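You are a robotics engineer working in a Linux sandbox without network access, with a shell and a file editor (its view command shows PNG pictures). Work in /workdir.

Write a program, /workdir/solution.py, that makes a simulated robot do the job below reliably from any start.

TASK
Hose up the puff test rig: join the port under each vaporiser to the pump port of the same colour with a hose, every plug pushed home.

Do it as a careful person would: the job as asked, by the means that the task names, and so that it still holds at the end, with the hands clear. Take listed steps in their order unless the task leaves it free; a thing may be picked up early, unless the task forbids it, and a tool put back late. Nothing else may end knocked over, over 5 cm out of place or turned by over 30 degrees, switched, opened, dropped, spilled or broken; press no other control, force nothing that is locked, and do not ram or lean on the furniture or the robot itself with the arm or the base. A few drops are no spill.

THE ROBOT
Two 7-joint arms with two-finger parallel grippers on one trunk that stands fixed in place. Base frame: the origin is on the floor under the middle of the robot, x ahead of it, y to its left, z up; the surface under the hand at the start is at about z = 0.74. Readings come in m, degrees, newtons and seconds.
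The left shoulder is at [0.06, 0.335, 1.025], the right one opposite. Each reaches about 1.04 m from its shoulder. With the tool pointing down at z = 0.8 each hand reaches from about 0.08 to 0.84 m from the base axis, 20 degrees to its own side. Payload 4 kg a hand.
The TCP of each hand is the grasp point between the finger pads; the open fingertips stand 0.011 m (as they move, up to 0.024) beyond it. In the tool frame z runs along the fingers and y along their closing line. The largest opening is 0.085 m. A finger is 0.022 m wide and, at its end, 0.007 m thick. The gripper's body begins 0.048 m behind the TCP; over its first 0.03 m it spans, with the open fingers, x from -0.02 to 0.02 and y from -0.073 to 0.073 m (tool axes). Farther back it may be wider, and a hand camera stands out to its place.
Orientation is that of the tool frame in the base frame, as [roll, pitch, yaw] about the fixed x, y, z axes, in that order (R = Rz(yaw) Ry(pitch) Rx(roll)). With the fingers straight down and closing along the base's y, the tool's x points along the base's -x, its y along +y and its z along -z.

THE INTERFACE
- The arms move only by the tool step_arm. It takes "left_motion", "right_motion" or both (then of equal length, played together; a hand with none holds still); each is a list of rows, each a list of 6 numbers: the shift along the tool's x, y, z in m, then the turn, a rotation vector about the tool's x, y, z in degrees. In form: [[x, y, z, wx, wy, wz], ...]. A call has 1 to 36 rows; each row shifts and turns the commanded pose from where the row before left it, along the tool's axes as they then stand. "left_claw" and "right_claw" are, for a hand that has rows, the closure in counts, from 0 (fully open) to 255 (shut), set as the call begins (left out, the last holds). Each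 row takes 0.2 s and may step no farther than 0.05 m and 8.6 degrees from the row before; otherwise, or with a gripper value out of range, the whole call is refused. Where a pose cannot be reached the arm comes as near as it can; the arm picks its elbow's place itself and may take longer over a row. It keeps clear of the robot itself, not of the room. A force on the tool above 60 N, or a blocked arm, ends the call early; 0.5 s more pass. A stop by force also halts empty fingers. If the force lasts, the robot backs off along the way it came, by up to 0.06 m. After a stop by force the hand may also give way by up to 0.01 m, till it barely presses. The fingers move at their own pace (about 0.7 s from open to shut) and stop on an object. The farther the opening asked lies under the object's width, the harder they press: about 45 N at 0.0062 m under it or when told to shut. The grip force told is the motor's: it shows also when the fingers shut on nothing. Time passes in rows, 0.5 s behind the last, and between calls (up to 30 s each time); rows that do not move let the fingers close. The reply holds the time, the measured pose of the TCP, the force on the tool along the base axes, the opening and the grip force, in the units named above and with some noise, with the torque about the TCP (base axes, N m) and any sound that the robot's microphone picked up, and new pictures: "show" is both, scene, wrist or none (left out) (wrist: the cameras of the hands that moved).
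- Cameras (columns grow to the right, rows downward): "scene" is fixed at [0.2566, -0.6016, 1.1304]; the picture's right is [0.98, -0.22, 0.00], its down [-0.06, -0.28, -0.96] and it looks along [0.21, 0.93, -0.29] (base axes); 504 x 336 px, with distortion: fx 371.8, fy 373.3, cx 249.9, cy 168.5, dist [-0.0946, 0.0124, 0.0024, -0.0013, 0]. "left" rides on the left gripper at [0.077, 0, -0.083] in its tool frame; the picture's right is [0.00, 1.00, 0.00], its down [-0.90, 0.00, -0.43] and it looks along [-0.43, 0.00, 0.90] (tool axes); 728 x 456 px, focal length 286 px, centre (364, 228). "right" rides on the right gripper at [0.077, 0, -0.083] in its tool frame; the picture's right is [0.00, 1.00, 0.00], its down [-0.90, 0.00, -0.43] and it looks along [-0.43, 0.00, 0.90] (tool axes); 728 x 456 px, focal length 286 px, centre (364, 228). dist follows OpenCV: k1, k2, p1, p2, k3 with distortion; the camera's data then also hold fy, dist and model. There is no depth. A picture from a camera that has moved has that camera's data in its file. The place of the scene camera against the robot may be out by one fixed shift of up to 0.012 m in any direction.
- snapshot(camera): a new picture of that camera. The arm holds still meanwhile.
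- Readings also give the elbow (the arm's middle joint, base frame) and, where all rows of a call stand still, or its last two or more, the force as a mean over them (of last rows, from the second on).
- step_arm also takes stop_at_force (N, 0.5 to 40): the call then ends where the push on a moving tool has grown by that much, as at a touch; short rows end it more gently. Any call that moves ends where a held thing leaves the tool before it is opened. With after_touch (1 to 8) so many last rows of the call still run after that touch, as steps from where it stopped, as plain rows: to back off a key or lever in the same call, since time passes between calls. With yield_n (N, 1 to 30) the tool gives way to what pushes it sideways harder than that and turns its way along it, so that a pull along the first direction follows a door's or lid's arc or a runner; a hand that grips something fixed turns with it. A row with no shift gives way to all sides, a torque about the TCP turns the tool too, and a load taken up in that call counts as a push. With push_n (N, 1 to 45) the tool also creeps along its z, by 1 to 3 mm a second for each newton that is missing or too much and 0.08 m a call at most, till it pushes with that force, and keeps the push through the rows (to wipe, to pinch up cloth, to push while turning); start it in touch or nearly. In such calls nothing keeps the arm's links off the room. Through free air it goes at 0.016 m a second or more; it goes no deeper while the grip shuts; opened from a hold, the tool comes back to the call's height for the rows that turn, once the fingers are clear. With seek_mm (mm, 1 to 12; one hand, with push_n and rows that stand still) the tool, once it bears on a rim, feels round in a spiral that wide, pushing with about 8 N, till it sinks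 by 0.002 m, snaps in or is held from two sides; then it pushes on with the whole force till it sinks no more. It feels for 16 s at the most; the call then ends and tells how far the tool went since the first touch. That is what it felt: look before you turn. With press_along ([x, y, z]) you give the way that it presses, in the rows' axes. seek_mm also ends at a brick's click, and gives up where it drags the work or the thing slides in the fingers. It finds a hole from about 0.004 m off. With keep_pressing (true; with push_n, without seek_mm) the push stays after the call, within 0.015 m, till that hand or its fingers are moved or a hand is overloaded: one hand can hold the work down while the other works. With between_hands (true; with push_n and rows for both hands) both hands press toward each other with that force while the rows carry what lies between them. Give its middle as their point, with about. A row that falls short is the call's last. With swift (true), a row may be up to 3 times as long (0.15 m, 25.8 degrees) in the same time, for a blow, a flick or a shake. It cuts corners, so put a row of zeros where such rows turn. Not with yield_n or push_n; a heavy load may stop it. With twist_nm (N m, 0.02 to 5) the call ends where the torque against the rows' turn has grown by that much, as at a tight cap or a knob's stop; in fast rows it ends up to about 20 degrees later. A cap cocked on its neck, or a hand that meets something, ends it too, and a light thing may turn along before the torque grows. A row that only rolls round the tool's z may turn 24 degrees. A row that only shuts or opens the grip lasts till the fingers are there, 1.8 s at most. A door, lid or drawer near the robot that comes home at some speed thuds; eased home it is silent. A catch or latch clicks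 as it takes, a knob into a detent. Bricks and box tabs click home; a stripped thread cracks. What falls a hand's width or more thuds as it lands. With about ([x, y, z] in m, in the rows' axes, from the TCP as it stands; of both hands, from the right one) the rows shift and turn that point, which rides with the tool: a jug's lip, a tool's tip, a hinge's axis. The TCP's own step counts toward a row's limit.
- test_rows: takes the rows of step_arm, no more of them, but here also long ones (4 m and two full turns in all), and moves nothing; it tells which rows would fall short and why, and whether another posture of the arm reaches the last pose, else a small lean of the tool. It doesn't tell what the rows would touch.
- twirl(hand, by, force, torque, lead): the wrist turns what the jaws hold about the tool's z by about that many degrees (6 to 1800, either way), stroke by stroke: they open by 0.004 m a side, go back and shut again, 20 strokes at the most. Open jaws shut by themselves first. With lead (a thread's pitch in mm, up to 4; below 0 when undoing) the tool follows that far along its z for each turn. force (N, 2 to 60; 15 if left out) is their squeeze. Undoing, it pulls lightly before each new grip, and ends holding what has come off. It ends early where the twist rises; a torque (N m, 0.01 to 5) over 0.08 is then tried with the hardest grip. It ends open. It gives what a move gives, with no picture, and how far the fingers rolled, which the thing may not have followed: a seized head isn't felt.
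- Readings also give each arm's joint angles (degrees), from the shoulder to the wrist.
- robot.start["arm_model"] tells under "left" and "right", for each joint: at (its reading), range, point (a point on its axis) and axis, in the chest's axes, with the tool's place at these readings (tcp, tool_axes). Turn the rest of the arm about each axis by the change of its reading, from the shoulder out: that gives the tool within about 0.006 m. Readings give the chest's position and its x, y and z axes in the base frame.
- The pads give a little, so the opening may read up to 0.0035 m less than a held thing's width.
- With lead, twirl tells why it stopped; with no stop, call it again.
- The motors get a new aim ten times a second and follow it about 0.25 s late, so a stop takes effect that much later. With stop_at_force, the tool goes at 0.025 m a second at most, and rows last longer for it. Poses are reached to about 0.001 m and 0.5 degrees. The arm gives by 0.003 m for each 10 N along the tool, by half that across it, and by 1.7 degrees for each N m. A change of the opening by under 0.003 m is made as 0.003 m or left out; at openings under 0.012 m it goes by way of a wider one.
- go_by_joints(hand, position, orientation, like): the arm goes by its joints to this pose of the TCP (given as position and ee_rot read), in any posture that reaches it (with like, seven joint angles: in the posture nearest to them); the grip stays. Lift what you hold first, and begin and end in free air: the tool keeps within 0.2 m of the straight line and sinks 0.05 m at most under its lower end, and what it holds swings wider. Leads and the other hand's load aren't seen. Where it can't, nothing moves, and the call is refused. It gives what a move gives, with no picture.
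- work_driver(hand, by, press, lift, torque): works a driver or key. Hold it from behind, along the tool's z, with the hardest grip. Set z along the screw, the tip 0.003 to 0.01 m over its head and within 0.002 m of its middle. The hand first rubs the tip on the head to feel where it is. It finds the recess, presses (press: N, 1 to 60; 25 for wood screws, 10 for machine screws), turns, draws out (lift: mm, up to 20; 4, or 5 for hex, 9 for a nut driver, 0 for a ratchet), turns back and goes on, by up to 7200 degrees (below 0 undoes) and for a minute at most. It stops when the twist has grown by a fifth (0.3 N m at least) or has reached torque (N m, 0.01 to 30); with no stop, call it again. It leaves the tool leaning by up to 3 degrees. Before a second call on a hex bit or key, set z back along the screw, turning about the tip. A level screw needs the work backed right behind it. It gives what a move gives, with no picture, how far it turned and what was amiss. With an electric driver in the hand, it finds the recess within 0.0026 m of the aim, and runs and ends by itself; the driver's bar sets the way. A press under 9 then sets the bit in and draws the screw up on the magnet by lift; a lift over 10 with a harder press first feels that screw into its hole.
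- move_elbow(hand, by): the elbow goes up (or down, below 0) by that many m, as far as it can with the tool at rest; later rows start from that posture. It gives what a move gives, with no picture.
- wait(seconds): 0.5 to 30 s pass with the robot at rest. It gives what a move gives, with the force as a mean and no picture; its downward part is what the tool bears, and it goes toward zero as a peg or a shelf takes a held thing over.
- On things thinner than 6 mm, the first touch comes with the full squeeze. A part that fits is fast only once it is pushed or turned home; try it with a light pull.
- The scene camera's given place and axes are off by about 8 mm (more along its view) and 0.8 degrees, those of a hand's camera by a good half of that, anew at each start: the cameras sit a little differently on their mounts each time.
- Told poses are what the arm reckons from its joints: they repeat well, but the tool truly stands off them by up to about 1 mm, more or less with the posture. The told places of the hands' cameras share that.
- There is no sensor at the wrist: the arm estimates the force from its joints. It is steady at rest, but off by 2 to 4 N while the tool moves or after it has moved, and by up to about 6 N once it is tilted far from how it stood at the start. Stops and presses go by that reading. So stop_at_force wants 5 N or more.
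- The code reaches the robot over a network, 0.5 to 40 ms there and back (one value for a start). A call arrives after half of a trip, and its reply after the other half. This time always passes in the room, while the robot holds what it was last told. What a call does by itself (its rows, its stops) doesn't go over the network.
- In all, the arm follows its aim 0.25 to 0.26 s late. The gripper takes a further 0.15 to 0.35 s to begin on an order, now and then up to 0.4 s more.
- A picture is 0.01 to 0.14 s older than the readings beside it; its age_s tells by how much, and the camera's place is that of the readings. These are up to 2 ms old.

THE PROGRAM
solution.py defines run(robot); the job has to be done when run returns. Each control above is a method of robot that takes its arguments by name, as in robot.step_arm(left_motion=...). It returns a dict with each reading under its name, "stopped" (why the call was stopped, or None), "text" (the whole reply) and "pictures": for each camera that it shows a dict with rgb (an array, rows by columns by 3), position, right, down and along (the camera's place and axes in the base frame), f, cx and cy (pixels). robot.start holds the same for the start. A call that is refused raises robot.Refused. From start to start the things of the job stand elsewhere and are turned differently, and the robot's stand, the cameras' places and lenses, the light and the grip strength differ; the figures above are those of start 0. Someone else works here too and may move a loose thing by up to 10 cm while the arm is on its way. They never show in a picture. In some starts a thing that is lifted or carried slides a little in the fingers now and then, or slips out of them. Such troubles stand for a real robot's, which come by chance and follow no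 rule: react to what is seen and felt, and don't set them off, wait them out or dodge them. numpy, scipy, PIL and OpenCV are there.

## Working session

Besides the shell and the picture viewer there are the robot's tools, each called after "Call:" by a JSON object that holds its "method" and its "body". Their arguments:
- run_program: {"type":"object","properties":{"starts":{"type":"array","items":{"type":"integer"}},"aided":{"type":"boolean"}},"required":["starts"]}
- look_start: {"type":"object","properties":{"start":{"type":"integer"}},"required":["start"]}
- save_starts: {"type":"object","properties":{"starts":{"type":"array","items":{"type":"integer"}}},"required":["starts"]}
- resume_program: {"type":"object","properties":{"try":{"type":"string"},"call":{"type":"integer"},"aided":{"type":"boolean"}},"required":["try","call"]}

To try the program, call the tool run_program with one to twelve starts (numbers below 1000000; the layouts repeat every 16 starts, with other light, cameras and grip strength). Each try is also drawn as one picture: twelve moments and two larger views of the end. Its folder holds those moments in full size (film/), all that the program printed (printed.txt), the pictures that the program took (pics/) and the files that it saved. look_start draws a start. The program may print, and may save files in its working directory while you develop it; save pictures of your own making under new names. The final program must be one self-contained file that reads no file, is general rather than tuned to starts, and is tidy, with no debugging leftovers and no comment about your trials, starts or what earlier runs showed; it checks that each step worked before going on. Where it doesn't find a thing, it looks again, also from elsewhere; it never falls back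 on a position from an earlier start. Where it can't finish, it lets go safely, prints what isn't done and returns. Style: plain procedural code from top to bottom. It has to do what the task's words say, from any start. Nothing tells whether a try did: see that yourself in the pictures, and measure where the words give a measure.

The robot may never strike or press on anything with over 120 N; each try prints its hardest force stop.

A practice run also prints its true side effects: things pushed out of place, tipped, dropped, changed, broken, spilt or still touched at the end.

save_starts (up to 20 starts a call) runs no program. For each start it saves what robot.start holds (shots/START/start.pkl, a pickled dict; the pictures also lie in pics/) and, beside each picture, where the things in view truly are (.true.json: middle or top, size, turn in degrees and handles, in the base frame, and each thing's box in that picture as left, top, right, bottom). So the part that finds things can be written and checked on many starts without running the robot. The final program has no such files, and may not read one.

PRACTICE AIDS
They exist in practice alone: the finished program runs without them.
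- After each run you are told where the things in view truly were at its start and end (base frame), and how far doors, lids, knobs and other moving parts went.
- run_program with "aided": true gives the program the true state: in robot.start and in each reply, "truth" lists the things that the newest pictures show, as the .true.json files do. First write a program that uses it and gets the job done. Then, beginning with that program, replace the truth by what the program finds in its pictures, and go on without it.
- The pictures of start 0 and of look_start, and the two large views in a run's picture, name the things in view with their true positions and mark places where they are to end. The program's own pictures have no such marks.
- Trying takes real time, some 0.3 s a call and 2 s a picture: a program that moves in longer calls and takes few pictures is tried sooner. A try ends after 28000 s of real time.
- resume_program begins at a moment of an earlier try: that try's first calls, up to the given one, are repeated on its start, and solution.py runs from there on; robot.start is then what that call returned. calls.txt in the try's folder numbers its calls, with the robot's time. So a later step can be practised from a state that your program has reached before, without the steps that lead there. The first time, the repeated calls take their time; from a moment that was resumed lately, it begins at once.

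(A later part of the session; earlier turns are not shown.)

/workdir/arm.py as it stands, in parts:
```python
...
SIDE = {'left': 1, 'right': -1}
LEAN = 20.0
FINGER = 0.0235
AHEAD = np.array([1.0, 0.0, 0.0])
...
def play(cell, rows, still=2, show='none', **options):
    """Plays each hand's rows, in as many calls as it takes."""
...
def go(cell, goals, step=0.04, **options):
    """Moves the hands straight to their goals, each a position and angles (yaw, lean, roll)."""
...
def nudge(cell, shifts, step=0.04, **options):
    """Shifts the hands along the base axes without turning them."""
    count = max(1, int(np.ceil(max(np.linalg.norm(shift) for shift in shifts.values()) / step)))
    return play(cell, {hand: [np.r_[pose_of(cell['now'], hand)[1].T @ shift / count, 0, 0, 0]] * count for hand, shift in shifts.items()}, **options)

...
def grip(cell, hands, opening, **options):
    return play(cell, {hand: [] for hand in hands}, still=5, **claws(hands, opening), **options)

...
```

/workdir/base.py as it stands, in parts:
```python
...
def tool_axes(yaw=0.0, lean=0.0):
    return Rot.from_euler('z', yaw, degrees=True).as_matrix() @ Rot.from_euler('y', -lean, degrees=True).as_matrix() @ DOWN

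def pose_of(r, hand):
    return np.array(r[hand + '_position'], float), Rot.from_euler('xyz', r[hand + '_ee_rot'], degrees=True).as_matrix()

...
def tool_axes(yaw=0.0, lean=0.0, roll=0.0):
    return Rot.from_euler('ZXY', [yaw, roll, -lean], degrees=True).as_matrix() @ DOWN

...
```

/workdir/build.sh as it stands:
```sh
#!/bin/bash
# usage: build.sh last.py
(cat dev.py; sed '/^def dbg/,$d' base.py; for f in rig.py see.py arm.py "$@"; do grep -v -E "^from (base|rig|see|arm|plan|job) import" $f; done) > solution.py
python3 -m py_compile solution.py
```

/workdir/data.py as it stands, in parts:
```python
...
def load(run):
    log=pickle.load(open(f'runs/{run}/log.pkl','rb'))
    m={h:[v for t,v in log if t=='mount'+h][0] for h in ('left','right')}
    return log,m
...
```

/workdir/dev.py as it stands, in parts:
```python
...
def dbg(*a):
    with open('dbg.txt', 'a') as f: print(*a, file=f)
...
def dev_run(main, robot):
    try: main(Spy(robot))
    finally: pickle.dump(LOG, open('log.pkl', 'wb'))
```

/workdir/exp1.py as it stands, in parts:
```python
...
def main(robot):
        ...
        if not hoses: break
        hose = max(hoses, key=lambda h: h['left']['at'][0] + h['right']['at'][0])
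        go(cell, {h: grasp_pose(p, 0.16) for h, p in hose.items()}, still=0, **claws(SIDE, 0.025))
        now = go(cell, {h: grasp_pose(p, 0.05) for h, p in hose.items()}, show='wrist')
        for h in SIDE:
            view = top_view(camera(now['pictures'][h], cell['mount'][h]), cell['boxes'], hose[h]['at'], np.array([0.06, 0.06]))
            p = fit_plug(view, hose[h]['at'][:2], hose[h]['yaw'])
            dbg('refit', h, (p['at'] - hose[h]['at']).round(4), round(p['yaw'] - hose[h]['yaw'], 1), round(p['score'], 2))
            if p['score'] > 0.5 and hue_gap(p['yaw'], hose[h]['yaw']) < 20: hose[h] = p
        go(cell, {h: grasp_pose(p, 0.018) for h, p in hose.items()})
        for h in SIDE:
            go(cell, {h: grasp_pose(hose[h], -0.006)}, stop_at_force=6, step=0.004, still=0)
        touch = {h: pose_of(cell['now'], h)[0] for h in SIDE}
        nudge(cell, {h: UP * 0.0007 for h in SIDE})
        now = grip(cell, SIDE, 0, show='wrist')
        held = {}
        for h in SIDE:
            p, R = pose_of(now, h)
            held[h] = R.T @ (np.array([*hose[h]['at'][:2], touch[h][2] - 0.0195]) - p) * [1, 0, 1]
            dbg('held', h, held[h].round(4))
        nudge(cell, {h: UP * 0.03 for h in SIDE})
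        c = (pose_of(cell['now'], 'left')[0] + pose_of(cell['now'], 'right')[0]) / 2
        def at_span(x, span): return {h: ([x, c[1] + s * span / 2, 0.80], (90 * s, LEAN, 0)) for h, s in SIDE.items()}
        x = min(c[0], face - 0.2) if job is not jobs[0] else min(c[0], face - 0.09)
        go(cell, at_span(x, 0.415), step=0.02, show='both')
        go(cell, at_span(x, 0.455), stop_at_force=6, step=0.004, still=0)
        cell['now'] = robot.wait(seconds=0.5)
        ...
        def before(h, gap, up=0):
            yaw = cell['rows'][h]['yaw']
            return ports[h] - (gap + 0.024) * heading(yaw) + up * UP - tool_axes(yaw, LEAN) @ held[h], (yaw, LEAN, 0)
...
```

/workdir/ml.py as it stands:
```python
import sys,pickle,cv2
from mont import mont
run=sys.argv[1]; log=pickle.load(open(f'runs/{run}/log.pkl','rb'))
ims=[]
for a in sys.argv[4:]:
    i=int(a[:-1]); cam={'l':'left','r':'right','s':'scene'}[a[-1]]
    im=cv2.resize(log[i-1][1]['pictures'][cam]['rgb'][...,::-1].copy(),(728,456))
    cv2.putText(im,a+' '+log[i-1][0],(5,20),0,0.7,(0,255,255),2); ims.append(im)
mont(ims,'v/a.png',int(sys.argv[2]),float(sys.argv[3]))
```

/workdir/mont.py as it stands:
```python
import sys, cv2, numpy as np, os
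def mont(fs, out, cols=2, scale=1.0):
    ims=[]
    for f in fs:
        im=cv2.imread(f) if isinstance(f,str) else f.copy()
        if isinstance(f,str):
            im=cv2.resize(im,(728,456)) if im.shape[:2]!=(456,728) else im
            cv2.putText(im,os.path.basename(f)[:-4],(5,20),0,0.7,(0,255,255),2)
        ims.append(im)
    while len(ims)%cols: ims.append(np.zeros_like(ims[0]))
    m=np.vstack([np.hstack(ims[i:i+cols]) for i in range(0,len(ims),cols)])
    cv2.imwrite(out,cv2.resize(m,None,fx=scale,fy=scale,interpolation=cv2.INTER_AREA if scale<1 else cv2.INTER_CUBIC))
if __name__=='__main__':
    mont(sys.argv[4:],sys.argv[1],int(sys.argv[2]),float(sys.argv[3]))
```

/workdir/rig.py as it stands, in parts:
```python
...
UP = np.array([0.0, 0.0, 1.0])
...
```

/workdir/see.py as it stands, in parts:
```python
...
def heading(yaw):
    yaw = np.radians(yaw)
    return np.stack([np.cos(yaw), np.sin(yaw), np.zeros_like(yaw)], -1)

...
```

```bash
cd /workdir && cut -c1-200 runs/008_start9/dbg.txt | sed -n '19,200p' | grep -v "^[0-9]* main . .*| 180.0 -2.*xxxx" | head -130
```

```text
11 look_over l 0.5336 0.1998 0.9692 | 180.0 -8.0 180.0 F 0.56 -3.41 1.62 w 0.0196 t 22.1 PIC 
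11 look_over r 0.5339 -0.0604 0.9694 | 179.8 -7.8 179.8 F -0.84 -2.14 1.0 w 0.0189 t 22.1 PIC 
plugs [(0.591, 0.319, 87, np.float64(0.85)), (0.409, 0.292, 88, np.float64(0.87)), (0.517, 0.304, 91, np.float64(0.88)), (0.484, 0.338, 80, np.float64(0.84)), (0.507, 0.252, 79, np.float64(0.86)), (0.
12 main l 0.5177 0.2959 0.9255 | -179.9 19.9 -89.4 F 0.1 -1.2 0.3 w 0.0245 t 26.9  
12 main r 0.5179 -0.1211 0.9261 | 179.9 20.0 90.2 F -0.7 0.4 1.0 w 0.024 t 26.9  
13 main l 0.5179 0.2964 0.8162 | -179.9 20.0 -89.0 F -0.16 -1.2 0.66 w 0.0245 t 28.4 PIC 
13 main r 0.5167 -0.121 0.8153 | -179.8 20.2 90.2 F 0.33 -1.21 0.27 w 0.024 t 28.4 PIC 
refit left [0.0007 0.0031 0.    ] -2.4 0.69
refit right [ 0.0002 -0.0018  0.    ] -1.2 0.73
14 main l 0.5181 0.2987 0.7842 | 179.8 19.9 -91.3 F 0.24 -2.65 -1.04 w 0.0245 t 29.6  
14 main r 0.5182 -0.1224 0.7841 | -180.0 20.0 88.9 F 0.67 -0.34 -1.08 w 0.024 t 29.6  
15 main l 0.5178 0.2996 0.7661 | 179.9 19.9 -91.7 F -1.4 -2.5 1.3 w 0.0245 t 31.5  stopped in row 7 (left hand): the force on the tool changed by as much as was asked; the commanded pose now lies on t
16 main r 0.5176 -0.1222 0.7665 | -180.0 20.0 88.9 F -0.3 -1.5 0.2 w 0.024 t 33.5  stopped in row 7 (right hand): the force on the tool changed by as much as was asked; the commanded pose now lies on 
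17 main l 0.518 0.2993 0.7671 | 179.9 19.9 -91.7 F -1.38 -2.29 0.25 w 0.0245 t 34.6  
17 main r 0.5177 -0.1223 0.7675 | -180.0 20.0 88.9 F -0.08 -0.94 -0.13 w 0.024 t 34.6  
18 main l 0.518 0.2993 0.7671 | 179.9 19.9 -91.7 F -1.24 -2.17 0.31 w 0.0148 t 36.5 PIC 
18 main r 0.5177 -0.1223 0.7675 | -180.0 20.0 88.9 F -0.14 -0.76 -0.08 w 0.0148 t 36.5 PIC 
held left [-0.0003  0.      0.0219]
held right [-0.0008  0.      0.0221]
19 main l 0.5178 0.2995 0.7967 | 179.9 19.9 -91.7 F 0.84 -3.67 -1.37 w 0.0148 t 37.6  
19 main r 0.5183 -0.1224 0.7972 | -180.0 20.0 88.9 F -0.05 -1.23 -0.56 w 0.0148 t 37.6  
20 main l 0.5184 0.2959 0.8007 | 179.9 19.9 -90.2 F -0.48 -0.99 -1.22 w 0.0148 t 38.8 PIC 
20 main r 0.5173 -0.1187 0.7999 | 180.0 20.0 89.9 F 0.41 -0.63 1.03 w 0.0148 t 38.8 PIC 
21 main l 0.5186 0.3025 0.7999 | -179.8 20.0 -90.1 F 0.1 -3.9 -0.5 w 0.0148 t 40.2  stopped in row 5 (left hand): the force on the tool changed by as much as was asked; the commanded pose now lies on 
21 main r 0.5175 -0.1248 0.8002 | 179.8 19.5 90.1 F 0.7 1.0 0.6 w 0.0148 t 40.2  stopped in row 5 (left hand): the force on the tool changed by as much as was asked; the commanded pose now lies on the
22 main l 0.5184 0.3025 0.7997 | -179.9 19.9 -90.1 F 0.05 -4.19 -0.41 w 0.0148 t 41.2  
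22 main r 0.5174 -0.1251 0.8003 | 179.9 19.9 90.1 F 1.22 1.41 0.58 w 0.0148 t 41.2  
23 main l 0.5176 0.2797 0.8602 | -179.9 20.2 -89.9 F 0.3 -2.5 -1.0 w 0.0148 t 42.1  
23 main r 0.5184 -0.102 0.8598 | 180.0 20.1 90.1 F -0.1 -0.3 -1.4 w 0.0148 t 42.1  
24 main l 0.5577 0.119 0.8637 | -179.9 19.8 -179.7 F 0.53 -1.7 -0.11 w 0.0151 t 45.9 PIC 
24 main r 0.5566 -0.0519 0.8662 | -179.9 20.0 179.6 F 0.74 -2.2 -1.4 w 0.0148 t 45.9 PIC 
25 main l 0.5951 0.1189 0.8348 | 180.0 20.1 179.8 F -0.3 -0.3 1.6 w 0.0151 t 47.0  
25 main r 0.5948 -0.0517 0.8364 | 179.6 19.9 179.8 F 0.3 -1.4 -0.3 w 0.0148 t 47.0  
26 main l 0.6016 0.119 0.8046 | 180.0 20.2 179.8 F 0.67 -1.3 0.37 w 0.0151 t 48.7 PIC 
26 main r 0.6002 -0.0525 0.8064 | -179.7 19.9 -179.9 F -0.56 -0.12 -0.99 w 0.0148 t 48.7 PIC 
27 main l 0.6042 0.119 0.8047 | 180.0 19.7 179.8 F 1.24 -0.99 -0.19 w 0.0151 t 49.8  
28 main l 0.6109 0.1196 0.8045 | 179.8 20.0 179.7 F -0.5 -3.2 -0.2 w 0.0151 t 51.3  stopped in row 5 (left hand): the force on the tool changed by as much as was asked; the commanded pose now lies on 
29 main l 0.6114 0.1194 0.805 | 179.4 18.8 179.6 F -16.13 2.14 5.49 w 0.0151 t 52.8  
depth 0.0044
30 main l 0.6179 0.1199 0.804 | 179.2 18.1 179.6 F -24.17 4.67 8.94 w 0.0151 t 54.3  
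depth 0.0109
31 main l 0.6202 0.1196 0.8038 | 178.8 17.2 179.2 F -34.36 6.65 11.75 w 0.0145 t 55.8  
depth 0.0132
32 main l 0.6212 0.1197 0.8039 | 178.7 16.9 179.4 F -43.59 7.0 14.44 w 0.0145 t 57.3  
depth 0.0142
33 main r 0.604 -0.052 0.8061 | -179.8 20.0 -179.9 F 0.31 -0.76 -1.51 w 0.0148 t 59.2  
34 main r 0.6132 -0.0515 0.8059 | 179.8 19.8 179.9 F -2.6 -1.2 0.6 w 0.0148 t 60.9  stopped in row 6 (right hand): the force on the tool changed by as much as was asked; the commanded pose now lies on
35 main r 0.6168 -0.0512 0.8057 | -179.9 19.1 179.7 F -15.02 -2.78 3.87 w 0.0148 t 62.4  
depth 0.0106
36 main r 0.6179 -0.0511 0.8048 | -179.6 18.1 179.9 F -27.58 -5.39 9.39 w 0.0148 t 63.9  
depth 0.0117
37 main r 0.62 -0.0511 0.8041 | -179.5 17.5 179.9 F -35.56 -7.2 10.44 w 0.0148 t 65.4  
depth 0.0138
38 main r 0.6213 -0.0511 0.8037 | -179.4 17.2 -179.8 F -43.15 -7.49 11.71 w 0.0151 t 66.9  
depth 0.0151
39 main l 0.6213 0.1194 0.8034 | 178.7 16.7 179.6 F 0.87 -1.51 0.32 w 0.0219 t 70.0  
39 main r 0.6214 -0.0469 0.8032 | -179.5 17.1 -179.6 F -44.02 -5.17 9.72 w 0.0228 t 70.0  
40 main l 0.6155 0.1191 0.8469 | 178.8 16.7 179.5 F 2.3 -0.7 1.4 w 0.0216 t 71.4 PIC stopped in row 4 (right hand): the held thing left the tool; the commanded pose is now the measured one
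40 main r 0.6372 -0.0531 0.8493 | 179.7 20.0 179.5 F 0.0 -1.0 0.0 w 0.0207 t 71.4 PIC stopped in row 4 (right hand): the held thing left the tool; the commanded pose is now the measured one
41 look_over l 0.5345 0.199 0.9706 | 179.9 -7.8 -180.0 F 0.71 -2.68 1.29 w 0.0189 t 74.1 PIC 
41 look_over r 0.5336 -0.0605 0.9705 | 179.9 -7.9 -179.9 F -1.44 -1.51 -0.58 w 0.0207 t 74.1 PIC 
plugs [(0.591, 0.319, 85, np.float64(0.83)), (0.506, 0.253, 76, np.float64(0.87)), (0.409, 0.292, 88, np.float64(0.87)), (0.484, 0.338, 80, np.float64(0.82)), (0.386, -0.141, -93, np.float64(0.83)), (
42 main l 0.5029 0.2461 0.9258 | 180.0 19.9 -103.7 F -0.4 -1.3 0.1 w 0.0248 t 79.3  
42 main r 0.4493 -0.1676 0.9262 | -179.8 20.2 89.4 F 0.9 -0.6 0.5 w 0.024 t 79.3  
43 main l 0.5036 0.2449 0.8158 | 179.9 19.9 -103.8 F 0.3 -1.51 -1.73 w 0.0248 t 80.8 PIC 
43 main r 0.4485 -0.1673 0.8161 | -180.0 19.9 89.8 F 0.35 0.12 -2.05 w 0.024 t 80.8 PIC 
refit left [0.001  0.0029 0.    ] -0.4 0.77
refit right [ 0.     -0.0009  0.    ] -0.5 0.74
44 main l 0.5046 0.2484 0.7839 | 180.0 19.9 -103.7 F 1.19 -1.63 -0.97 w 0.0248 t 82.0  
44 main r 0.449 -0.1676 0.7838 | 180.0 19.9 89.3 F 0.19 -1.62 -0.56 w 0.024 t 82.0  
45 main l 0.5046 0.2474 0.7662 | 179.9 19.9 -104.2 F -0.9 -3.3 0.7 w 0.0248 t 84.0  stopped in row 7 (left hand): the force on the tool changed by as much as was asked; the commanded pose now lies on 
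46 main r 0.4493 -0.168 0.7662 | 180.0 19.9 89.3 F -0.7 -0.9 0.4 w 0.024 t 85.8  stopped in row 6 (right hand): the force on the tool changed by as much as was asked; the commanded pose now lies on th
47 main l 0.5048 0.2477 0.7671 | -180.0 19.9 -104.2 F -1.96 -1.68 -1.2 w 0.0248 t 86.9  
47 main r 0.4494 -0.1681 0.7674 | 180.0 19.8 89.3 F 0.13 -1.41 -0.05 w 0.024 t 86.9  
48 main l 0.5048 0.2477 0.767 | -180.0 19.9 -104.2 F -2.06 -1.51 -1.39 w 0.0148 t 89.0 PIC 
48 main r 0.4494 -0.1681 0.7674 | 180.0 19.8 89.3 F 0.42 -1.5 0.06 w 0.0148 t 89.0 PIC 
held left [-0.0012  0.      0.0219]
held right [-0.0006 -0.      0.0222]
49 main l 0.5044 0.2476 0.797 | 179.9 19.9 -104.2 F -0.28 -1.89 -0.57 w 0.0148 t 90.2  
49 main r 0.4491 -0.1683 0.797 | 179.9 19.9 89.3 F 0.47 -0.98 0.2 w 0.0148 t 90.2  
50 main l 0.4386 0.2477 0.7997 | 180.0 19.9 -89.8 F -0.74 -1.09 -2.03 w 0.0148 t 91.9 PIC 
50 main r 0.4388 -0.1679 0.7997 | 179.9 19.9 89.8 F 0.35 -0.94 -0.2 w 0.0148 t 91.9 PIC 
51 main l 0.44 0.2534 0.801 | -179.7 19.7 -90.1 F 0.4 -3.6 -2.3 w 0.0148 t 93.3  stopped in row 5 (right hand): the force on the tool changed by as much as was asked; the commanded pose now lies on th
51 main r 0.4385 -0.1736 0.8002 | -180.0 19.6 89.7 F 0.1 0.9 -0.3 w 0.0148 t 93.3  stopped in row 5 (right hand): the force on the tool changed by as much as was asked; the commanded pose now lies on 
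52 main l 0.4393 0.2531 0.8004 | -179.7 19.6 -90.1 F 0.08 -4.16 -1.57 w 0.0148 t 94.3  
52 main r 0.4387 -0.1741 0.8005 | -180.0 19.8 89.7 F 0.34 1.8 -0.91 w 0.0148 t 94.3  
53 main l 0.4379 0.2311 0.8594 | 179.7 20.2 -90.3 F -2.5 0.3 -2.5 w 0.0148 t 95.2  
53 main r 0.4383 -0.1508 0.8592 | -179.9 20.1 90.1 F 0.0 0.5 -1.1 w 0.0148 t 95.2  
54 main l 0.5571 0.2273 0.8639 | 179.6 20.1 180.0 F 1.04 -1.41 0.69 w 0.0148 t 98.9 PIC 
54 main r 0.5564 0.0196 0.8666 | -179.9 20.0 -179.9 F 0.38 -1.62 -1.59 w 0.0151 t 98.9 PIC 
55 main l 0.5951 0.2275 0.8335 | -180.0 20.0 -179.9 F 1.5 -3.1 2.0 w 0.0148 t 100.2  
55 main r 0.5946 0.02 0.836 | -179.9 20.0 -179.9 F 0.5 -0.5 -1.2 w 0.0151 t 100.2  
56 main l 0.6004 0.2272 0.8044 | 180.0 20.0 179.7 F 1.2 -1.28 -1.11 w 0.0148 t 101.9 PIC 
56 main r 0.6015 0.0208 0.8071 | -179.9 20.0 179.6 F -0.26 -1.25 -1.46 w 0.0148 t 101.9 PIC 
57 main l 0.6039 0.2272 0.8038 | 180.0 19.9 179.7 F 0.7 -1.81 -1.54 w 0.0148 t 103.1  
58 main l 0.6118 0.2283 0.8032 | 179.9 19.7 179.7 F -0.6 -0.8 -1.4 w 0.0148 t 104.7  stopped in row 6 (left hand): the force on the tool changed by as much as was asked; the commanded pose now lies on
59 main l 0.6148 0.2283 0.8037 | 179.6 18.8 179.6 F -14.41 1.31 2.76 w 0.0148 t 106.2  
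depth 0.0084
60 main l 0.6161 0.2283 0.804 | 179.6 18.4 179.6 F -28.45 2.89 7.0 w 0.0148 t 107.7  
depth 0.0097
61 main l 0.6172 0.2282 0.8034 | 179.6 17.7 179.5 F -35.12 3.14 9.84 w 0.0148 t 109.2  
depth 0.0108
62 main l 0.6211 0.2283 0.8021 | 179.6 17.2 179.7 F -41.49 2.4 10.54 w 0.0148 t 110.7  
depth 0.0147
63 main r 0.6042 0.0203 0.8063 | -179.9 20.0 179.6 F 0.16 -2.37 -0.86 w 0.0148 t 112.5  
64 main r 0.6157 0.0207 0.8061 | -179.8 19.5 -179.9 F 0.8 -0.8 -2.8 w 0.0148 t 114.6  stopped in row 8 (right hand): the force on the tool changed by as much as was asked; the commanded pose now lies 
65 main r 0.6176 0.0207 0.8065 | -179.7 18.9 -179.8 F -16.38 -4.96 3.05 w 0.0148 t 116.1  
depth 0.0111
66 main r 0.6201 0.0208 0.805 | -179.5 18.2 -179.7 F -26.51 -7.96 4.53 w 0.0151 t 117.6  
depth 0.0136
67 main r 0.621 0.021 0.8049 | -179.1 17.4 -179.7 F -35.89 -10.9 7.85 w 0.0151 t 119.1  
depth 0.0145
68 main r 0.6212 0.021 0.805 | -179.1 17.1 -179.6 F -43.92 -13.51 10.41 w 0.0151 t 120.6  
depth 0.0147
69 main l 0.6212 0.228 0.802 | 179.5 17.0 179.7 F 0.2 -2.63 -0.67 w 0.0213 t 123.3  
69 main r 0.6215 0.024 0.8047 | -179.4 17.0 -179.6 F -41.54 -8.98 8.66 w 0.0201 t 123.3  
70 main l 0.6156 0.228 0.8426 | 179.5 17.1 179.8 F 3.0 -3.2 -1.4 w 0.0213 t 124.8 PIC stopped in row 3 (right hand): the held thing left the tool; the commanded pose is now the measured one
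70 main r 0.638 0.0196 0.8473 | 179.8 19.8 -179.8 F -0.6 -1.5 -2.4 w 0.0216 t 124.8 PIC stopped in row 3 (right hand): the held thing left the tool; the commanded pose is now the measured one
71 look_over l 0.5331 0.1992 0.9698 | -180.0 -7.9 179.8 F 1.05 -2.09 0.65 w 0.0184 t 127.5 PIC 
71 look_over r 0.5336 -0.0609 0.9708 | 179.8 -8.0 -179.8 F -0.53 -1.31 0.21 w 0.0189 t 127.5 PIC 
plugs [(0.591, 0.319, 86, np.float64(0.83)), (0.409, 0.292, 88, np.float64(0.87)), (0.484, 0.338, 81, np.float64(0.83)), (0.635, 0.108, -22, np.float64(0.5)), (0.42, -0.088, -95, np.float64(0.83)), (0
72 main l 0.4833 0.3296 0.9266 | 179.9 19.8 -99.5 F 0.6 -1.7 -1.9 w 0.0245 t 133.0  
72 main r 0.4205 -0.0793 0.9258 | 179.9 20.0 85.0 F -0.2 -0.3 0.5 w 0.0248 t 133.0  
73 main l 0.4816 0.3302 0.8158 | -180.0 20.0 -99.4 F 0.21 -1.05 -1.46 w 0.0245 t 134.5 PIC 
73 main r 0.4208 -0.0817 0.8159 | -180.0 20.1 85.1 F 0.12 -0.89 -0.05 w 0.0248 t 134.5 PIC 
refit left [-0.0005 -0.0006  0.    ] -0.4 0.8
refit right [ 0.0003 -0.0022  0.    ] -1.3 0.74
74 main l 0.4828 0.3291 0.7841 | 179.8 20.0 -99.8 F 1.93 -2.53 -1.95 w 0.0245 t 135.7  
74 main r 0.4212 -0.0821 0.7836 | -179.9 20.2 83.3 F 0.04 -0.44 -1.07 w 0.0248 t 135.7  
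75 main l 0.4826 0.3284 0.7662 | 179.8 19.9 -99.9 F -0.2 -2.5 0.3 w 0.0245 t 137.6  stopped in row 7 (left hand): the force on the tool changed by as much as was asked; the commanded pose now lies on 
```

View /workdir/runs/008_start9/film.png

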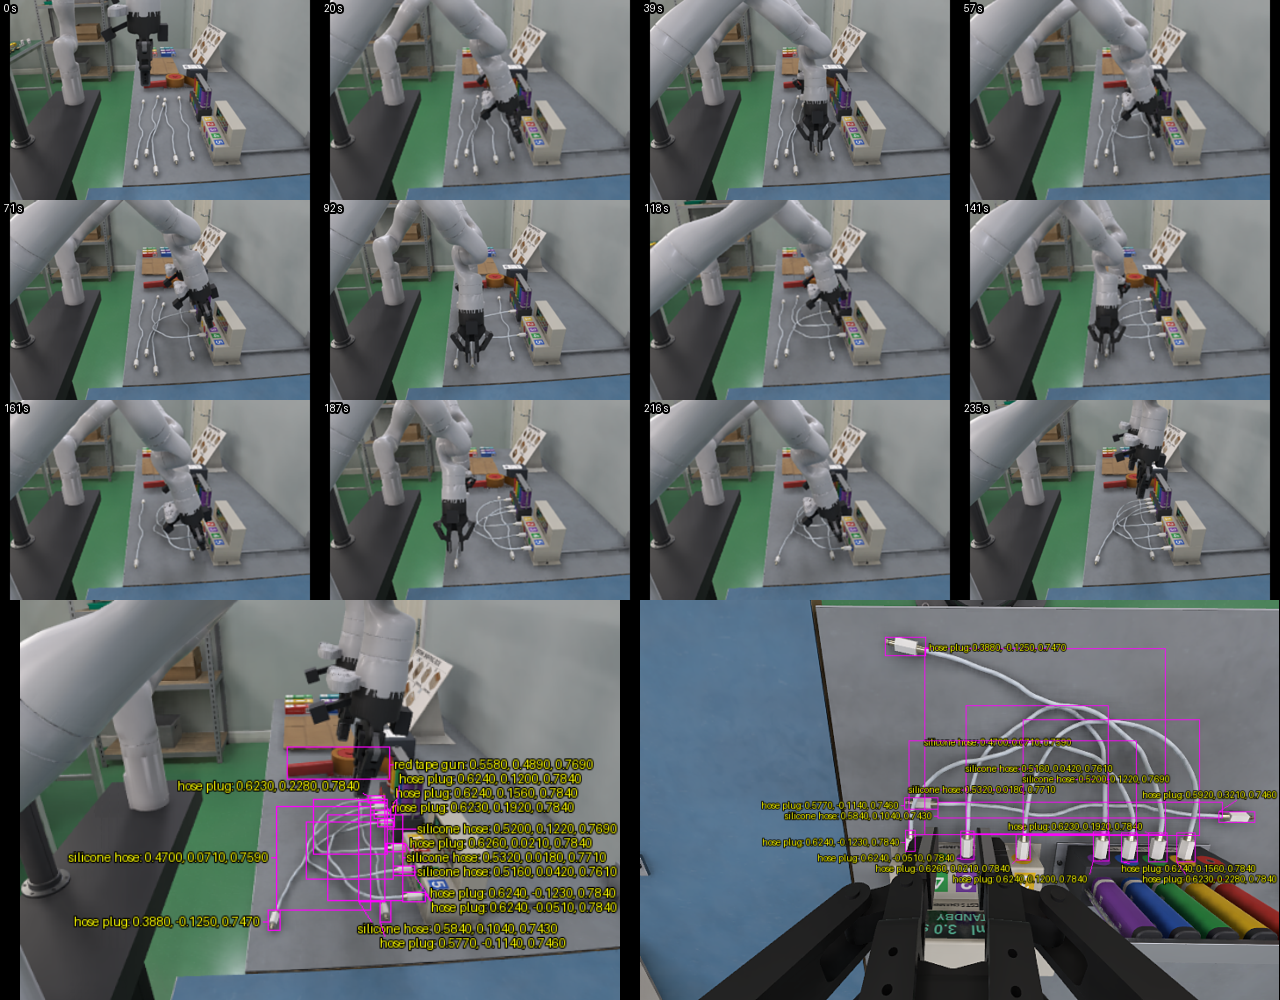

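```bash
cd /workdir && sed -i 's/'"'"'PIC'"'"' if r.get('"'"'pictures'"'"') else '"''"', r\['"'"'stopped'"'"'\] or '"''"')/(r["stopped"] or "")[11:50])/' dev.py && grep -n "stopped" dev.py; grep -E "^(10[2-9]|11[0-6]) main r|^refit|^held" runs/008_start9/dbg.txt | tail -21 | cut -c1-130; python3 - <<'EOF'
import pickle,numpy as np
log=pickle.load(open('/workdir/runs/008_start9/log.pkl','rb'))
print([(i+1,t) for i,(t,r) in enumerate(log) if t=='cell'])
for i in (13,18,20,24,26,40,41):
    r=log[i-1][1]; T=r['truth']; T=T['things'] if isinstance(T,dict) else T
    for h in ('left','right'):
        p=np.array(r[h+'_position'])
        t=min((t for t in T if t['name']=='hose plug'),key=lambda t:np.linalg.norm(p-t['centre']))
        print(i,h,p,t['centre'],t['yaw'],t['tilt'],t['foot_top_z'])
EOF
python3 ml.py 008_start9 2 0.9 13l 18l 26l 40l
```

```text
23:                    dbg(len(LOG), tag, h[0], *r[h + '_position'], '|', *r[h + '_ee_rot'], 'F', *r.get(h + '_mean force', r[h + '_wrist_force']), 'w', r[h + '_grip_width'], 't', r['time_s'], (r["stopped"] or "")[11:50])
24:            extra = [l for l in r['text'].split('\n') if not l.startswith(('left_', 'right_', 'chest', 'time_s', 'left joints', 'right joints', 'pictures', 'stopped'))]
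refit right [ 0.0003 -0.0022  0.    ] -1.3 0.74
held left [-0.0005  0.      0.022 ]
held right [-0.0006 -0.      0.0224]
102 main r 0.3861 -0.1333 0.9278 | -179.6 20.3 87.3 F -0.5 -1.4 0.3 w 0.024 t 185.2  
103 main r 0.3855 -0.1328 0.8156 | 180.0 20.0 86.9 F 0.52 -0.94 -0.92 w 0.024 t 186.7 PIC 
refit left [-0.0004 -0.0006  0.    ] -2.4 0.78
refit right [-0.0003 -0.0013  0.    ] -0.2 0.75
104 main r 0.3857 -0.1338 0.7841 | 180.0 20.0 87.0 F -0.53 -1.44 -1.03 w 0.024 t 187.9  
106 main r 0.3856 -0.1342 0.7662 | 180.0 20.0 86.9 F -0.1 -1.1 0.9 w 0.024 t 191.6  stopped in row 7 (right hand): the force on th
107 main r 0.3855 -0.1343 0.7674 | 180.0 20.0 86.9 F 0.63 -0.52 -0.01 w 0.024 t 192.7  
108 main r 0.3855 -0.1343 0.7674 | 180.0 20.0 86.9 F 0.84 -0.48 -0.09 w 0.0148 t 194.8 PIC 
held left [-0.0012  0.      0.0223]
held right [-0.0004  0.      0.0222]
109 main r 0.3857 -0.1343 0.7972 | 180.0 20.0 86.9 F 0.01 -0.98 0.59 w 0.0 t 195.9  stopped in row 3 (right hand): the held thing 
110 main r 0.397 -0.133 0.7999 | 179.9 20.0 90.0 F 0.0 -0.83 -0.61 w 0.0 t 197.0 PIC 
111 main r 0.3966 -0.1542 0.8005 | 179.9 20.0 90.0 F -0.2 -0.1 -0.5 w 0.0 t 198.7  
112 main r 0.3966 -0.1537 0.8004 | 179.9 20.0 90.0 F -0.32 0.53 -0.16 w 0.0 t 199.7  
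113 main r 0.3971 -0.1155 0.8599 | 179.9 19.9 90.1 F 0.2 -1.3 -0.9 w 0.0 t 200.6  
114 main r 0.5571 -0.0887 0.8662 | -179.9 19.6 -180.0 F -0.68 -0.23 -0.93 w 0.0 t 204.3 PIC 
115 main r 0.5945 -0.0884 0.8362 | -179.8 19.9 179.5 F 0.3 -0.7 -0.3 w 0.0 t 205.4  
116 main r 0.601 -0.0875 0.8066 | 179.7 20.1 179.8 F 0.39 -0.18 -0.84 w 0.0 t 207.1 PIC 
[(10, 'cell')]
13 left [0.5179 0.2964 0.8162] [0.518, 0.306, 0.746] -40.0 90 [0.74, 0.753]
13 right [ 0.5167 -0.121   0.8153] [0.518, -0.129, 0.746] 100.0 90 [0.74, 0.753]
18 left [0.518  0.2993 0.7671] [0.518, 0.306, 0.747] -153.0 90 [0.74, 0.753]
18 right [ 0.5177 -0.1223  0.7675] [0.518, -0.129, 0.747] 5.0 90 [0.74, 0.753]
20 left [0.5184 0.2959 0.8007] [0.519, 0.302, 0.78] -143.0 90 [0.773, 0.787]
20 right [ 0.5173 -0.1187  0.7999] [0.517, -0.126, 0.779] 8.0 90 [0.772, 0.786]
24 left [0.5577 0.119  0.8637] [0.564, 0.119, 0.843] 95.0 90 [0.837, 0.85]
24 right [ 0.5566 -0.0519  0.8662] [0.564, -0.052, 0.845] 97.0 90 [0.839, 0.852]
26 left [0.6016 0.119  0.8046] [0.608, 0.119, 0.784] 151.0 90 [0.777, 0.791]
26 right [ 0.6002 -0.0525  0.8064] [0.607, -0.053, 0.785] 82.0 90 [0.779, 0.792]
40 left [0.6155 0.1191 0.8469] [0.624, 0.12, 0.784] 101.0 93 [0.774, 0.793]
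40 right [ 0.6372 -0.0531  0.8493] [0.624, -0.051, 0.784] -147.0 92 [0.777, 0.792]
41 left [0.5345 0.199  0.9706] [0.624, 0.12, 0.784] 101.0 93 [0.774, 0.793]
41 right [ 0.5336 -0.0605  0.9705] [0.624, -0.051, 0.784] -147.0 92 [0.777, 0.792]
```

View /workdir/v/a.png

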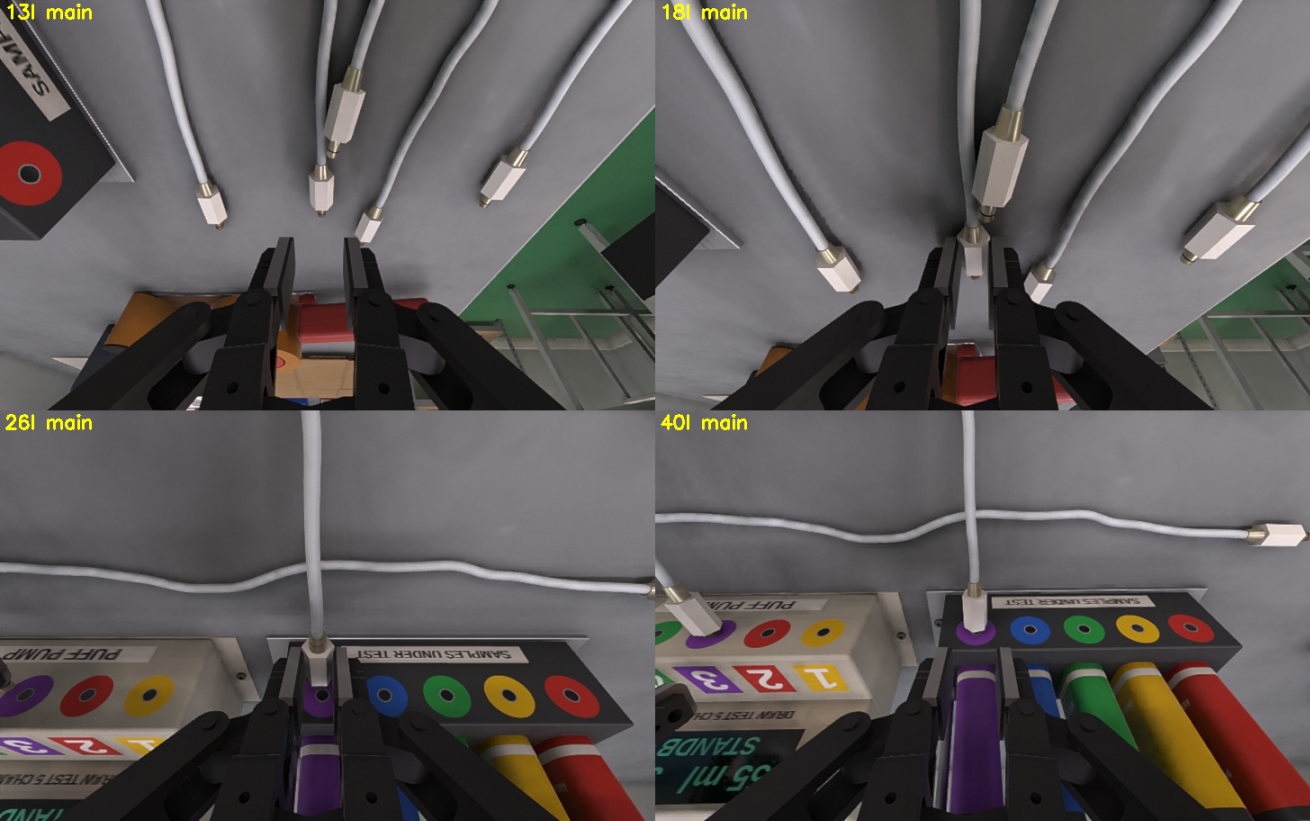

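```bash
cd /workdir && cat > mkcell.py <<'EOF'
import sys,pickle,base64
log=pickle.load(open(f'runs/{sys.argv[1]}/log.pkl','rb'))
c=[r for t,r in log if t=='cell'][0]
open('cell_lit.py','w').write("import base64\nCELL0 = pickle.loads(base64.b64decode(%r))\n"%base64.b64encode(pickle.dumps(c)).decode()+'''
def true_plug(now, h):
    T = now.get('truth') or []; T = T['things'] if isinstance(T, dict) else T
    p = np.array(now[h + '_position']); T = [t for t in T if t['name'] == 'hose plug']
    if T:
        t = min(T, key=lambda t: np.linalg.norm(p - [0, 0, 0.02] - t['centre'])); dbg('   true', h, t['centre'], t['tilt'])
''')
EOF
python3 mkcell.py 008_start9; sed -n 23,27p runs/008_start9/calls.txt | cut -c1-150
cat > exp2.py <<'EOF'
def run(robot): dev_run(main, robot)
def main(robot):
    cell = {'robot': robot, 'now': robot.start, **CELL0}
    ports = {'left': cell['rows']['left']['ports'][0], 'right': cell['rows']['right']['ports'][2]}
    for h in SIDE:
        now = nudge(cell, {h: AHEAD * 0.025}, stop_at_force=12, step=0.003, still=0, show='wrist'); true_plug(now, h)
    grip(cell, SIDE, 0.022)
    def behind(h, gap, lean, z=0.008):
        R = tool_axes(0, lean)
        return ports[h] - (0.024 + gap) * AHEAD - z * UP + 0.011 * R[:, 0] - FINGER * R[:, 2], (0, lean, 0)
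    leans = {'left': 3, 'right': 20}
    now = go(cell, {h: behind(h, 0.009, leans[h]) for h in SIDE}, step=0.01, show='wrist')
    for h in SIDE: true_plug(now, h)
    now = grip(cell, SIDE, 0.0095, show='wrist')
    for h in SIDE: true_plug(now, h)
    for h in SIDE:
        now = nudge(cell, {h: AHEAD * 0.015}, stop_at_force=8, step=0.003, still=0, show='wrist'); true_plug(now, h)
        for k in range(12):
            now = nudge(cell, {h: AHEAD * 0.003}, step=0.003, still=2, show='wrist' if k % 3 == 2 else 'none')
            if k % 3 == 2: true_plug(now, h)
            if 'snap' in now['text'] or now[h + '_wrist_force'][0] < -46: break
        now = nudge(cell, {h: -AHEAD * 0.003 * (k + 1)}, step=0.01, show='wrist'); true_plug(now, h)
    grip(cell, SIDE, 0.02)
    nudge(cell, {h: np.array([-0.0, 0, 0.045]) for h in SIDE}, step=0.02, show='both')
EOF
./build.sh cell_lit.py exp2.py
```

```text
23 45.9 s step_arm
24 47.0 s step_arm
25 48.7 s step_arm
26 49.8 s step_arm
27 51.3 s step_arm
```

Call:
{"method": "resume_program", "body": {"try": "008_start9", "call": 25, "aided": true}}

```text
start 9: the program ran to its end; ended at 93 s after 33 calls; force stops 0; side effects: none; picture: runs/009_start9/film.png
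truly, at the start (base frame, m): silicone hose middle [0.397, 0.076, 0.743]; hose plug middle [0.408, 0.293, 0.746], turned -77.0 degrees; hose plug middle [0.386, -0.141, 0.746], turned 108.0 degrees; silicone hose middle [0.451, 0.125, 0.743]; hose plug middle [0.483, 0.339, 0.746], turned 24.0 degrees; hose plug middle [0.42, -0.089, 0.746], turned -173.0 degrees; silicone hose middle [0.463, 0.041, 0.747]; hose plug middle [0.508, 0.254, 0.748], turned -9.0 degrees; hose plug middle [0.449, -0.175, 0.746], turned 2.0 degrees; silicone hose middle [0.518, 0.088, 0.743]; hose plug middle [0.518, 0.306, 0.746], turned -40.0 degrees; hose plug middle [0.518, -0.129, 0.746], turned 100.0 degrees; silicone hose middle [0.584, 0.104, 0.743]; hose plug middle [0.592, 0.321, 0.746], turned -75.0 degrees; hose plug middle [0.577, -0.114, 0.746], turned 112.0 degrees
truly, at the end (base frame, m): silicone hose middle [0.397, 0.076, 0.743]; hose plug middle [0.408, 0.293, 0.746], turned -77.0 degrees; hose plug middle [0.386, -0.141, 0.746], turned 108.0 degrees; silicone hose middle [0.451, 0.125, 0.743]; hose plug middle [0.483, 0.339, 0.746], turned 24.0 degrees; hose plug middle [0.42, -0.089, 0.746], turned -171.0 degrees; silicone hose middle [0.463, 0.041, 0.747]; hose plug middle [0.506, 0.255, 0.747], turned -11.0 degrees; hose plug middle [0.449, -0.175, 0.746], turned 0.0 degrees; silicone hose middle [0.514, 0.04, 0.766]; hose plug middle [0.622, 0.12, 0.784], turned -179.0 degrees; hose plug middle [0.623, -0.052, 0.785], turned -115.0 degrees; silicone hose middle [0.584, 0.104, 0.743]; hose plug middle [0.592, 0.321, 0.746], turned -75.0 degrees; hose plug middle [0.577, -0.114, 0.746], turned 112.0 degrees; red tape gun middle [0.558, 0.489, 0.769], turned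 10.0 degrees
```

```bash
cd /workdir && cut -c1-150 runs/009_start9/dbg.txt; python3 ml.py 009_start9 3 0.7 1l 4l 5l 6l 12l 18l
```

```text
1 main l 0.6131 0.12 0.805 | 179.7 20.1 179.7 F 5.3 -1.4 -1.0 w 0.0151 t 50.6 row 7 (left hand): the force on the too
   true left [0.62, 0.12, 0.784] 92
2 main r 0.6159 -0.0515 0.8061 | -179.6 19.6 -179.6 F -0.5 1.2 -2.0 w 0.0148 t 53.1 row 9 (right hand): the force on the to
   true right [0.623, -0.052, 0.785] 90
3 main l 0.613 0.12 0.8049 | 179.7 20.1 179.7 F 1.62 -1.09 0.09 w 0.0216 t 55.4 
3 main r 0.6158 -0.0525 0.8072 | -179.7 19.8 179.9 F -0.34 -0.83 -2.23 w 0.0216 t 55.4 
4 main l 0.5933 0.1184 0.7984 | -180.0 2.7 -180.0 F 1.86 -2.2 1.89 w 0.0216 t 57.1 
4 main r 0.5869 -0.0523 0.7957 | 179.8 19.9 -179.7 F 0.51 -1.98 -2.39 w 0.0216 t 57.1 
   true left [0.62, 0.12, 0.784] 92
   true right [0.623, -0.052, 0.785] 90
5 main l 0.5933 0.1184 0.7985 | -180.0 2.7 -180.0 F 1.76 -1.73 1.68 w 0.0092 t 59.1 
5 main r 0.5869 -0.0523 0.7957 | 179.8 19.9 -179.7 F 0.58 -2.19 -2.48 w 0.0092 t 59.1 
   true left [0.62, 0.12, 0.784] 92
   true right [0.623, -0.052, 0.785] 90
6 main l 0.595 0.119 0.7982 | 179.9 2.7 179.9 F 0.6 -2.1 2.4 w 0.0092 t 60.3 row 3 (left hand): the force on the too
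   true left [0.62, 0.12, 0.784] 94
7 main l 0.5953 0.119 0.798 | 179.8 2.3 179.8 F -3.28 -2.05 2.82 w 0.0092 t 61.4 
8 main l 0.5955 0.1188 0.7978 | 179.8 2.1 179.8 F -6.61 -1.27 3.15 w 0.0092 t 62.5 
9 main l 0.5968 0.1183 0.7973 | 179.7 1.8 179.8 F -11.3 0.11 2.66 w 0.0092 t 63.6 
   true left [0.622, 0.12, 0.783] 95
10 main l 0.5969 0.1182 0.7973 | 179.7 1.6 179.8 F -16.46 2.54 4.93 w 0.0092 t 64.7 
11 main l 0.5971 0.1181 0.7973 | 179.6 1.2 179.8 F -21.22 3.32 4.75 w 0.0092 t 65.8 
12 main l 0.5972 0.1179 0.7971 | 179.7 1.3 -179.9 F -26.33 2.93 6.57 w 0.0095 t 66.9 
   true left [0.622, 0.119, 0.783] 96
13 main l 0.5973 0.1178 0.797 | 179.6 1.0 -180.0 F -31.46 3.66 8.17 w 0.0095 t 68.0 
14 main l 0.5974 0.1174 0.7969 | 179.5 0.7 179.9 F -36.3 4.53 9.94 w 0.0095 t 69.1 
15 main l 0.5975 0.1174 0.797 | 179.3 0.4 179.9 F -37.71 1.68 9.49 w 0.0095 t 70.2 
   true left [0.622, 0.119, 0.783] 96
16 main l 0.5977 0.1174 0.7971 | 179.2 0.0 179.7 F -40.22 -0.45 10.04 w 0.0095 t 71.3 
17 main l 0.5978 0.1175 0.7972 | 179.1 -0.5 179.8 F -40.89 -1.29 9.8 w 0.0095 t 72.4 
18 main l 0.598 0.1179 0.7976 | 179.0 -1.1 179.9 F -41.21 -1.2 9.83 w 0.0095 t 73.5 
   true left [0.622, 0.12, 0.783] 96
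19 main l 0.5949 0.1194 0.7971 | -179.9 3.0 -179.8 F 0.53 -2.78 1.37 w 0.0092 t 75.2 
   true left [0.622, 0.12, 0.784] 94
20 main r 0.5924 -0.052 0.7946 | 179.8 19.8 -179.7 F -1.6 1.1 -1.3 w 0.0092 t 76.8 row 5 (right hand): the force on the to
   true right [0.623, -0.052, 0.784] 92
21 main r 0.5926 -0.0522 0.7951 | 179.9 19.6 -179.7 F -5.67 0.72 -0.69 w 0.0092 t 78.0 
22 main r 0.5927 -0.0518 0.7946 | -180.0 19.3 -179.5 F -10.73 -0.78 -0.28 w 0.0095 t 79.1 
23 main r 0.5933 -0.0514 0.794 | -179.9 19.1 -179.4 F -15.49 -2.74 0.97 w 0.0095 t 80.2 
   true right [0.623, -0.052, 0.784] 94
24 main r 0.5935 -0.0512 0.7937 | -179.9 18.8 -179.4 F -18.68 -3.65 0.29 w 0.0092 t 81.3 
25 main r 0.5937 -0.0511 0.7938 | -179.8 18.6 -179.5 F -24.6 -4.48 2.59 w 0.0092 t 82.4 
26 main r 0.5939 -0.0511 0.7935 | -179.7 18.3 -179.4 F -29.06 -4.75 4.28 w 0.0092 t 83.5 
   true right [0.623, -0.052, 0.783] 95
27 main r 0.5941 -0.0509 0.7935 | -179.6 18.0 -179.4 F -34.05 -5.71 5.96 w 0.0095 t 84.6 
28 main r 0.5942 -0.0508 0.7936 | -179.5 17.6 -179.4 F -38.75 -6.53 6.06 w 0.0095 t 85.7 
29 main r 0.5944 -0.0506 0.7936 | -179.4 17.4 -179.3 F -43.84 -7.35 7.52 w 0.0095 t 86.8 
   true right [0.623, -0.052, 0.783] 95
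30 main r 0.5947 -0.0502 0.7936 | -179.3 17.1 -179.3 F -48.37 -8.3 9.19 w 0.0095 t 87.9 
31 main r 0.5924 -0.0524 0.7948 | 179.8 19.9 -179.7 F -0.15 0.24 -2.61 w 0.0092 t 89.4 
   true right [0.623, -0.052, 0.785] 91
32 main l 0.5946 0.1193 0.797 | -179.9 3.0 -179.8 F 1.3 -2.25 0.05 w 0.0192 t 91.3 
32 main r 0.5924 -0.0524 0.7948 | 179.8 20.0 -179.7 F 0.39 -0.28 -2.07 w 0.0192 t 91.3 
33 main l 0.5947 0.1192 0.8421 | -179.9 3.0 -179.8 F 0.47 -1.33 1.37 w 0.0192 t 92.8 
33 main r 0.5927 -0.0515 0.84 | 179.8 20.0 -179.7 F 0.69 -1.62 -0.29 w 0.0192 t 92.8 
```

```bash
cd /workdir && python3 - <<'EOF'
s=open('exp1.py').read()
a=s.index("        for h in SIDE:\n            go(cell, {h: before(h, 0.003)})"); b=s.index("        grip(cell, SIDE, 0.022)")
s=s[:a]+'''        for h in SIDE:
            method = jobs.index(job)
            now = go(cell, {h: before(h, 0.003)}); F0 = np.array(now[h + '_mean force'])
            now = go(cell, {h: before(h, -0.02)}, stop_at_force=8, step=0.003, still=0)
            along = pose_of(now, h)[1].T @ heading(cell['rows'][h]['yaw'])
            dbg('METHOD', method)
            if method < 3:
                for force in (25, 35, 45):
                    kw = [dict(seek_mm=2), dict(seek_mm=2, about=held[h].tolist()), dict(yield_n=1, about=held[h].tolist())][method]
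                    now = play(cell, {h: []}, still=5, push_n=force, press_along=along.tolist(), show='wrist', **kw); true_plug(now, h)
                    if 'snap' in now['text']: break
            else:
                R0 = tool_axes(cell['rows'][h]['yaw'], LEAN); total = np.zeros(3)
                for k in range(14):
                    p, R = pose_of(now, h); F = np.array(now.get(h + '_mean force', F0)) - F0
                    d = np.array([0.003 if F[0] > -42 else 0, 0.0004 * F[1], 0.0004 * F[2]]); total += d
                    w = Rot.from_matrix(R.T @ R0).as_rotvec(degrees=True)
                    now = play(cell, {h: [np.r_[R.T @ d, w]]}, about=held[h].tolist(), show='wrist' if k % 4 == 3 else 'none')
                    if k % 4 == 3: true_plug(now, h)
                    if 'snap' in now['text']: break
            nudge(cell, {h: -0.03 * AHEAD}, stop_at_force=max(5, min(40, -now[h + '_wrist_force'][0])), step=0.003, still=0) if now[h + '_wrist_force'][0] < -8 and method == 3 else nudge(cell, {h: 0.0001 * UP})
'''+s[b:]
s=s.replace("hose[h] = p\n","hose[h] = p\n            hose[h] = {**hose[h], 'at': hose[h]['at'] - 0.0065 * heading(hose[h]['yaw'])}\n")
s=s.replace("touch[h][2] - 0.0195]) - p)","touch[h][2] - 0.0195]) + 0.0045 * heading(hose[h]['yaw']) - p)")
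open('exp3.py','w').write(s)
EOF
./build.sh cell_lit.py exp3.py
```

```text
(no output)
```

Call:
{"method": "run_program", "body": {"starts": [9], "aided": true}}

```text
start 9: the program ran to its end; ended at 415 s after 151 calls; force stops 0; side effects: none; picture: runs/010_start9/film.png
truly, at the start (base frame, m): silicone hose middle [0.397, 0.076, 0.743]; hose plug middle [0.408, 0.293, 0.746], turned -77.0 degrees; hose plug middle [0.386, -0.141, 0.746], turned 108.0 degrees; silicone hose middle [0.451, 0.125, 0.743]; hose plug middle [0.483, 0.339, 0.746], turned 24.0 degrees; hose plug middle [0.42, -0.089, 0.746], turned -173.0 degrees; silicone hose middle [0.463, 0.041, 0.747]; hose plug middle [0.508, 0.254, 0.748], turned -9.0 degrees; hose plug middle [0.449, -0.175, 0.746], turned 2.0 degrees; silicone hose middle [0.518, 0.088, 0.743]; hose plug middle [0.518, 0.306, 0.746], turned -40.0 degrees; hose plug middle [0.518, -0.129, 0.746], turned 100.0 degrees; silicone hose middle [0.584, 0.104, 0.743]; hose plug middle [0.592, 0.321, 0.746], turned -75.0 degrees; hose plug middle [0.577, -0.114, 0.746], turned 112.0 degrees
truly, at the end (base frame, m): silicone hose middle [0.464, 0.08, 0.749]; hose plug middle [0.61, 0.215, 0.747], turned 19.0 degrees; hose plug middle [0.393, -0.119, 0.746], turned -6.0 degrees; silicone hose middle [0.537, 0.019, 0.775]; hose plug middle [0.628, 0.156, 0.784], turned 166.0 degrees; hose plug middle [0.628, -0.124, 0.785], turned -168.0 degrees; silicone hose middle [0.521, 0.12, 0.767]; hose plug middle [0.623, 0.228, 0.784], turned -88.0 degrees; hose plug middle [0.626, 0.02, 0.785], turned 90.0 degrees; silicone hose middle [0.519, 0.04, 0.762]; hose plug middle [0.628, 0.12, 0.785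], turned 92.0 degrees; hose plug middle [0.625, -0.052, 0.785], turned 91.0 degrees; silicone hose middle [0.584, 0.104, 0.743]; hose plug middle [0.592, 0.321, 0.746], turned -77.0 degrees; hose plug middle [0.577, -0.114, 0.746], turned 114.0 degrees; red tape gun middle [0.558, 0.489, 0.769], turned 10.0 degrees
```

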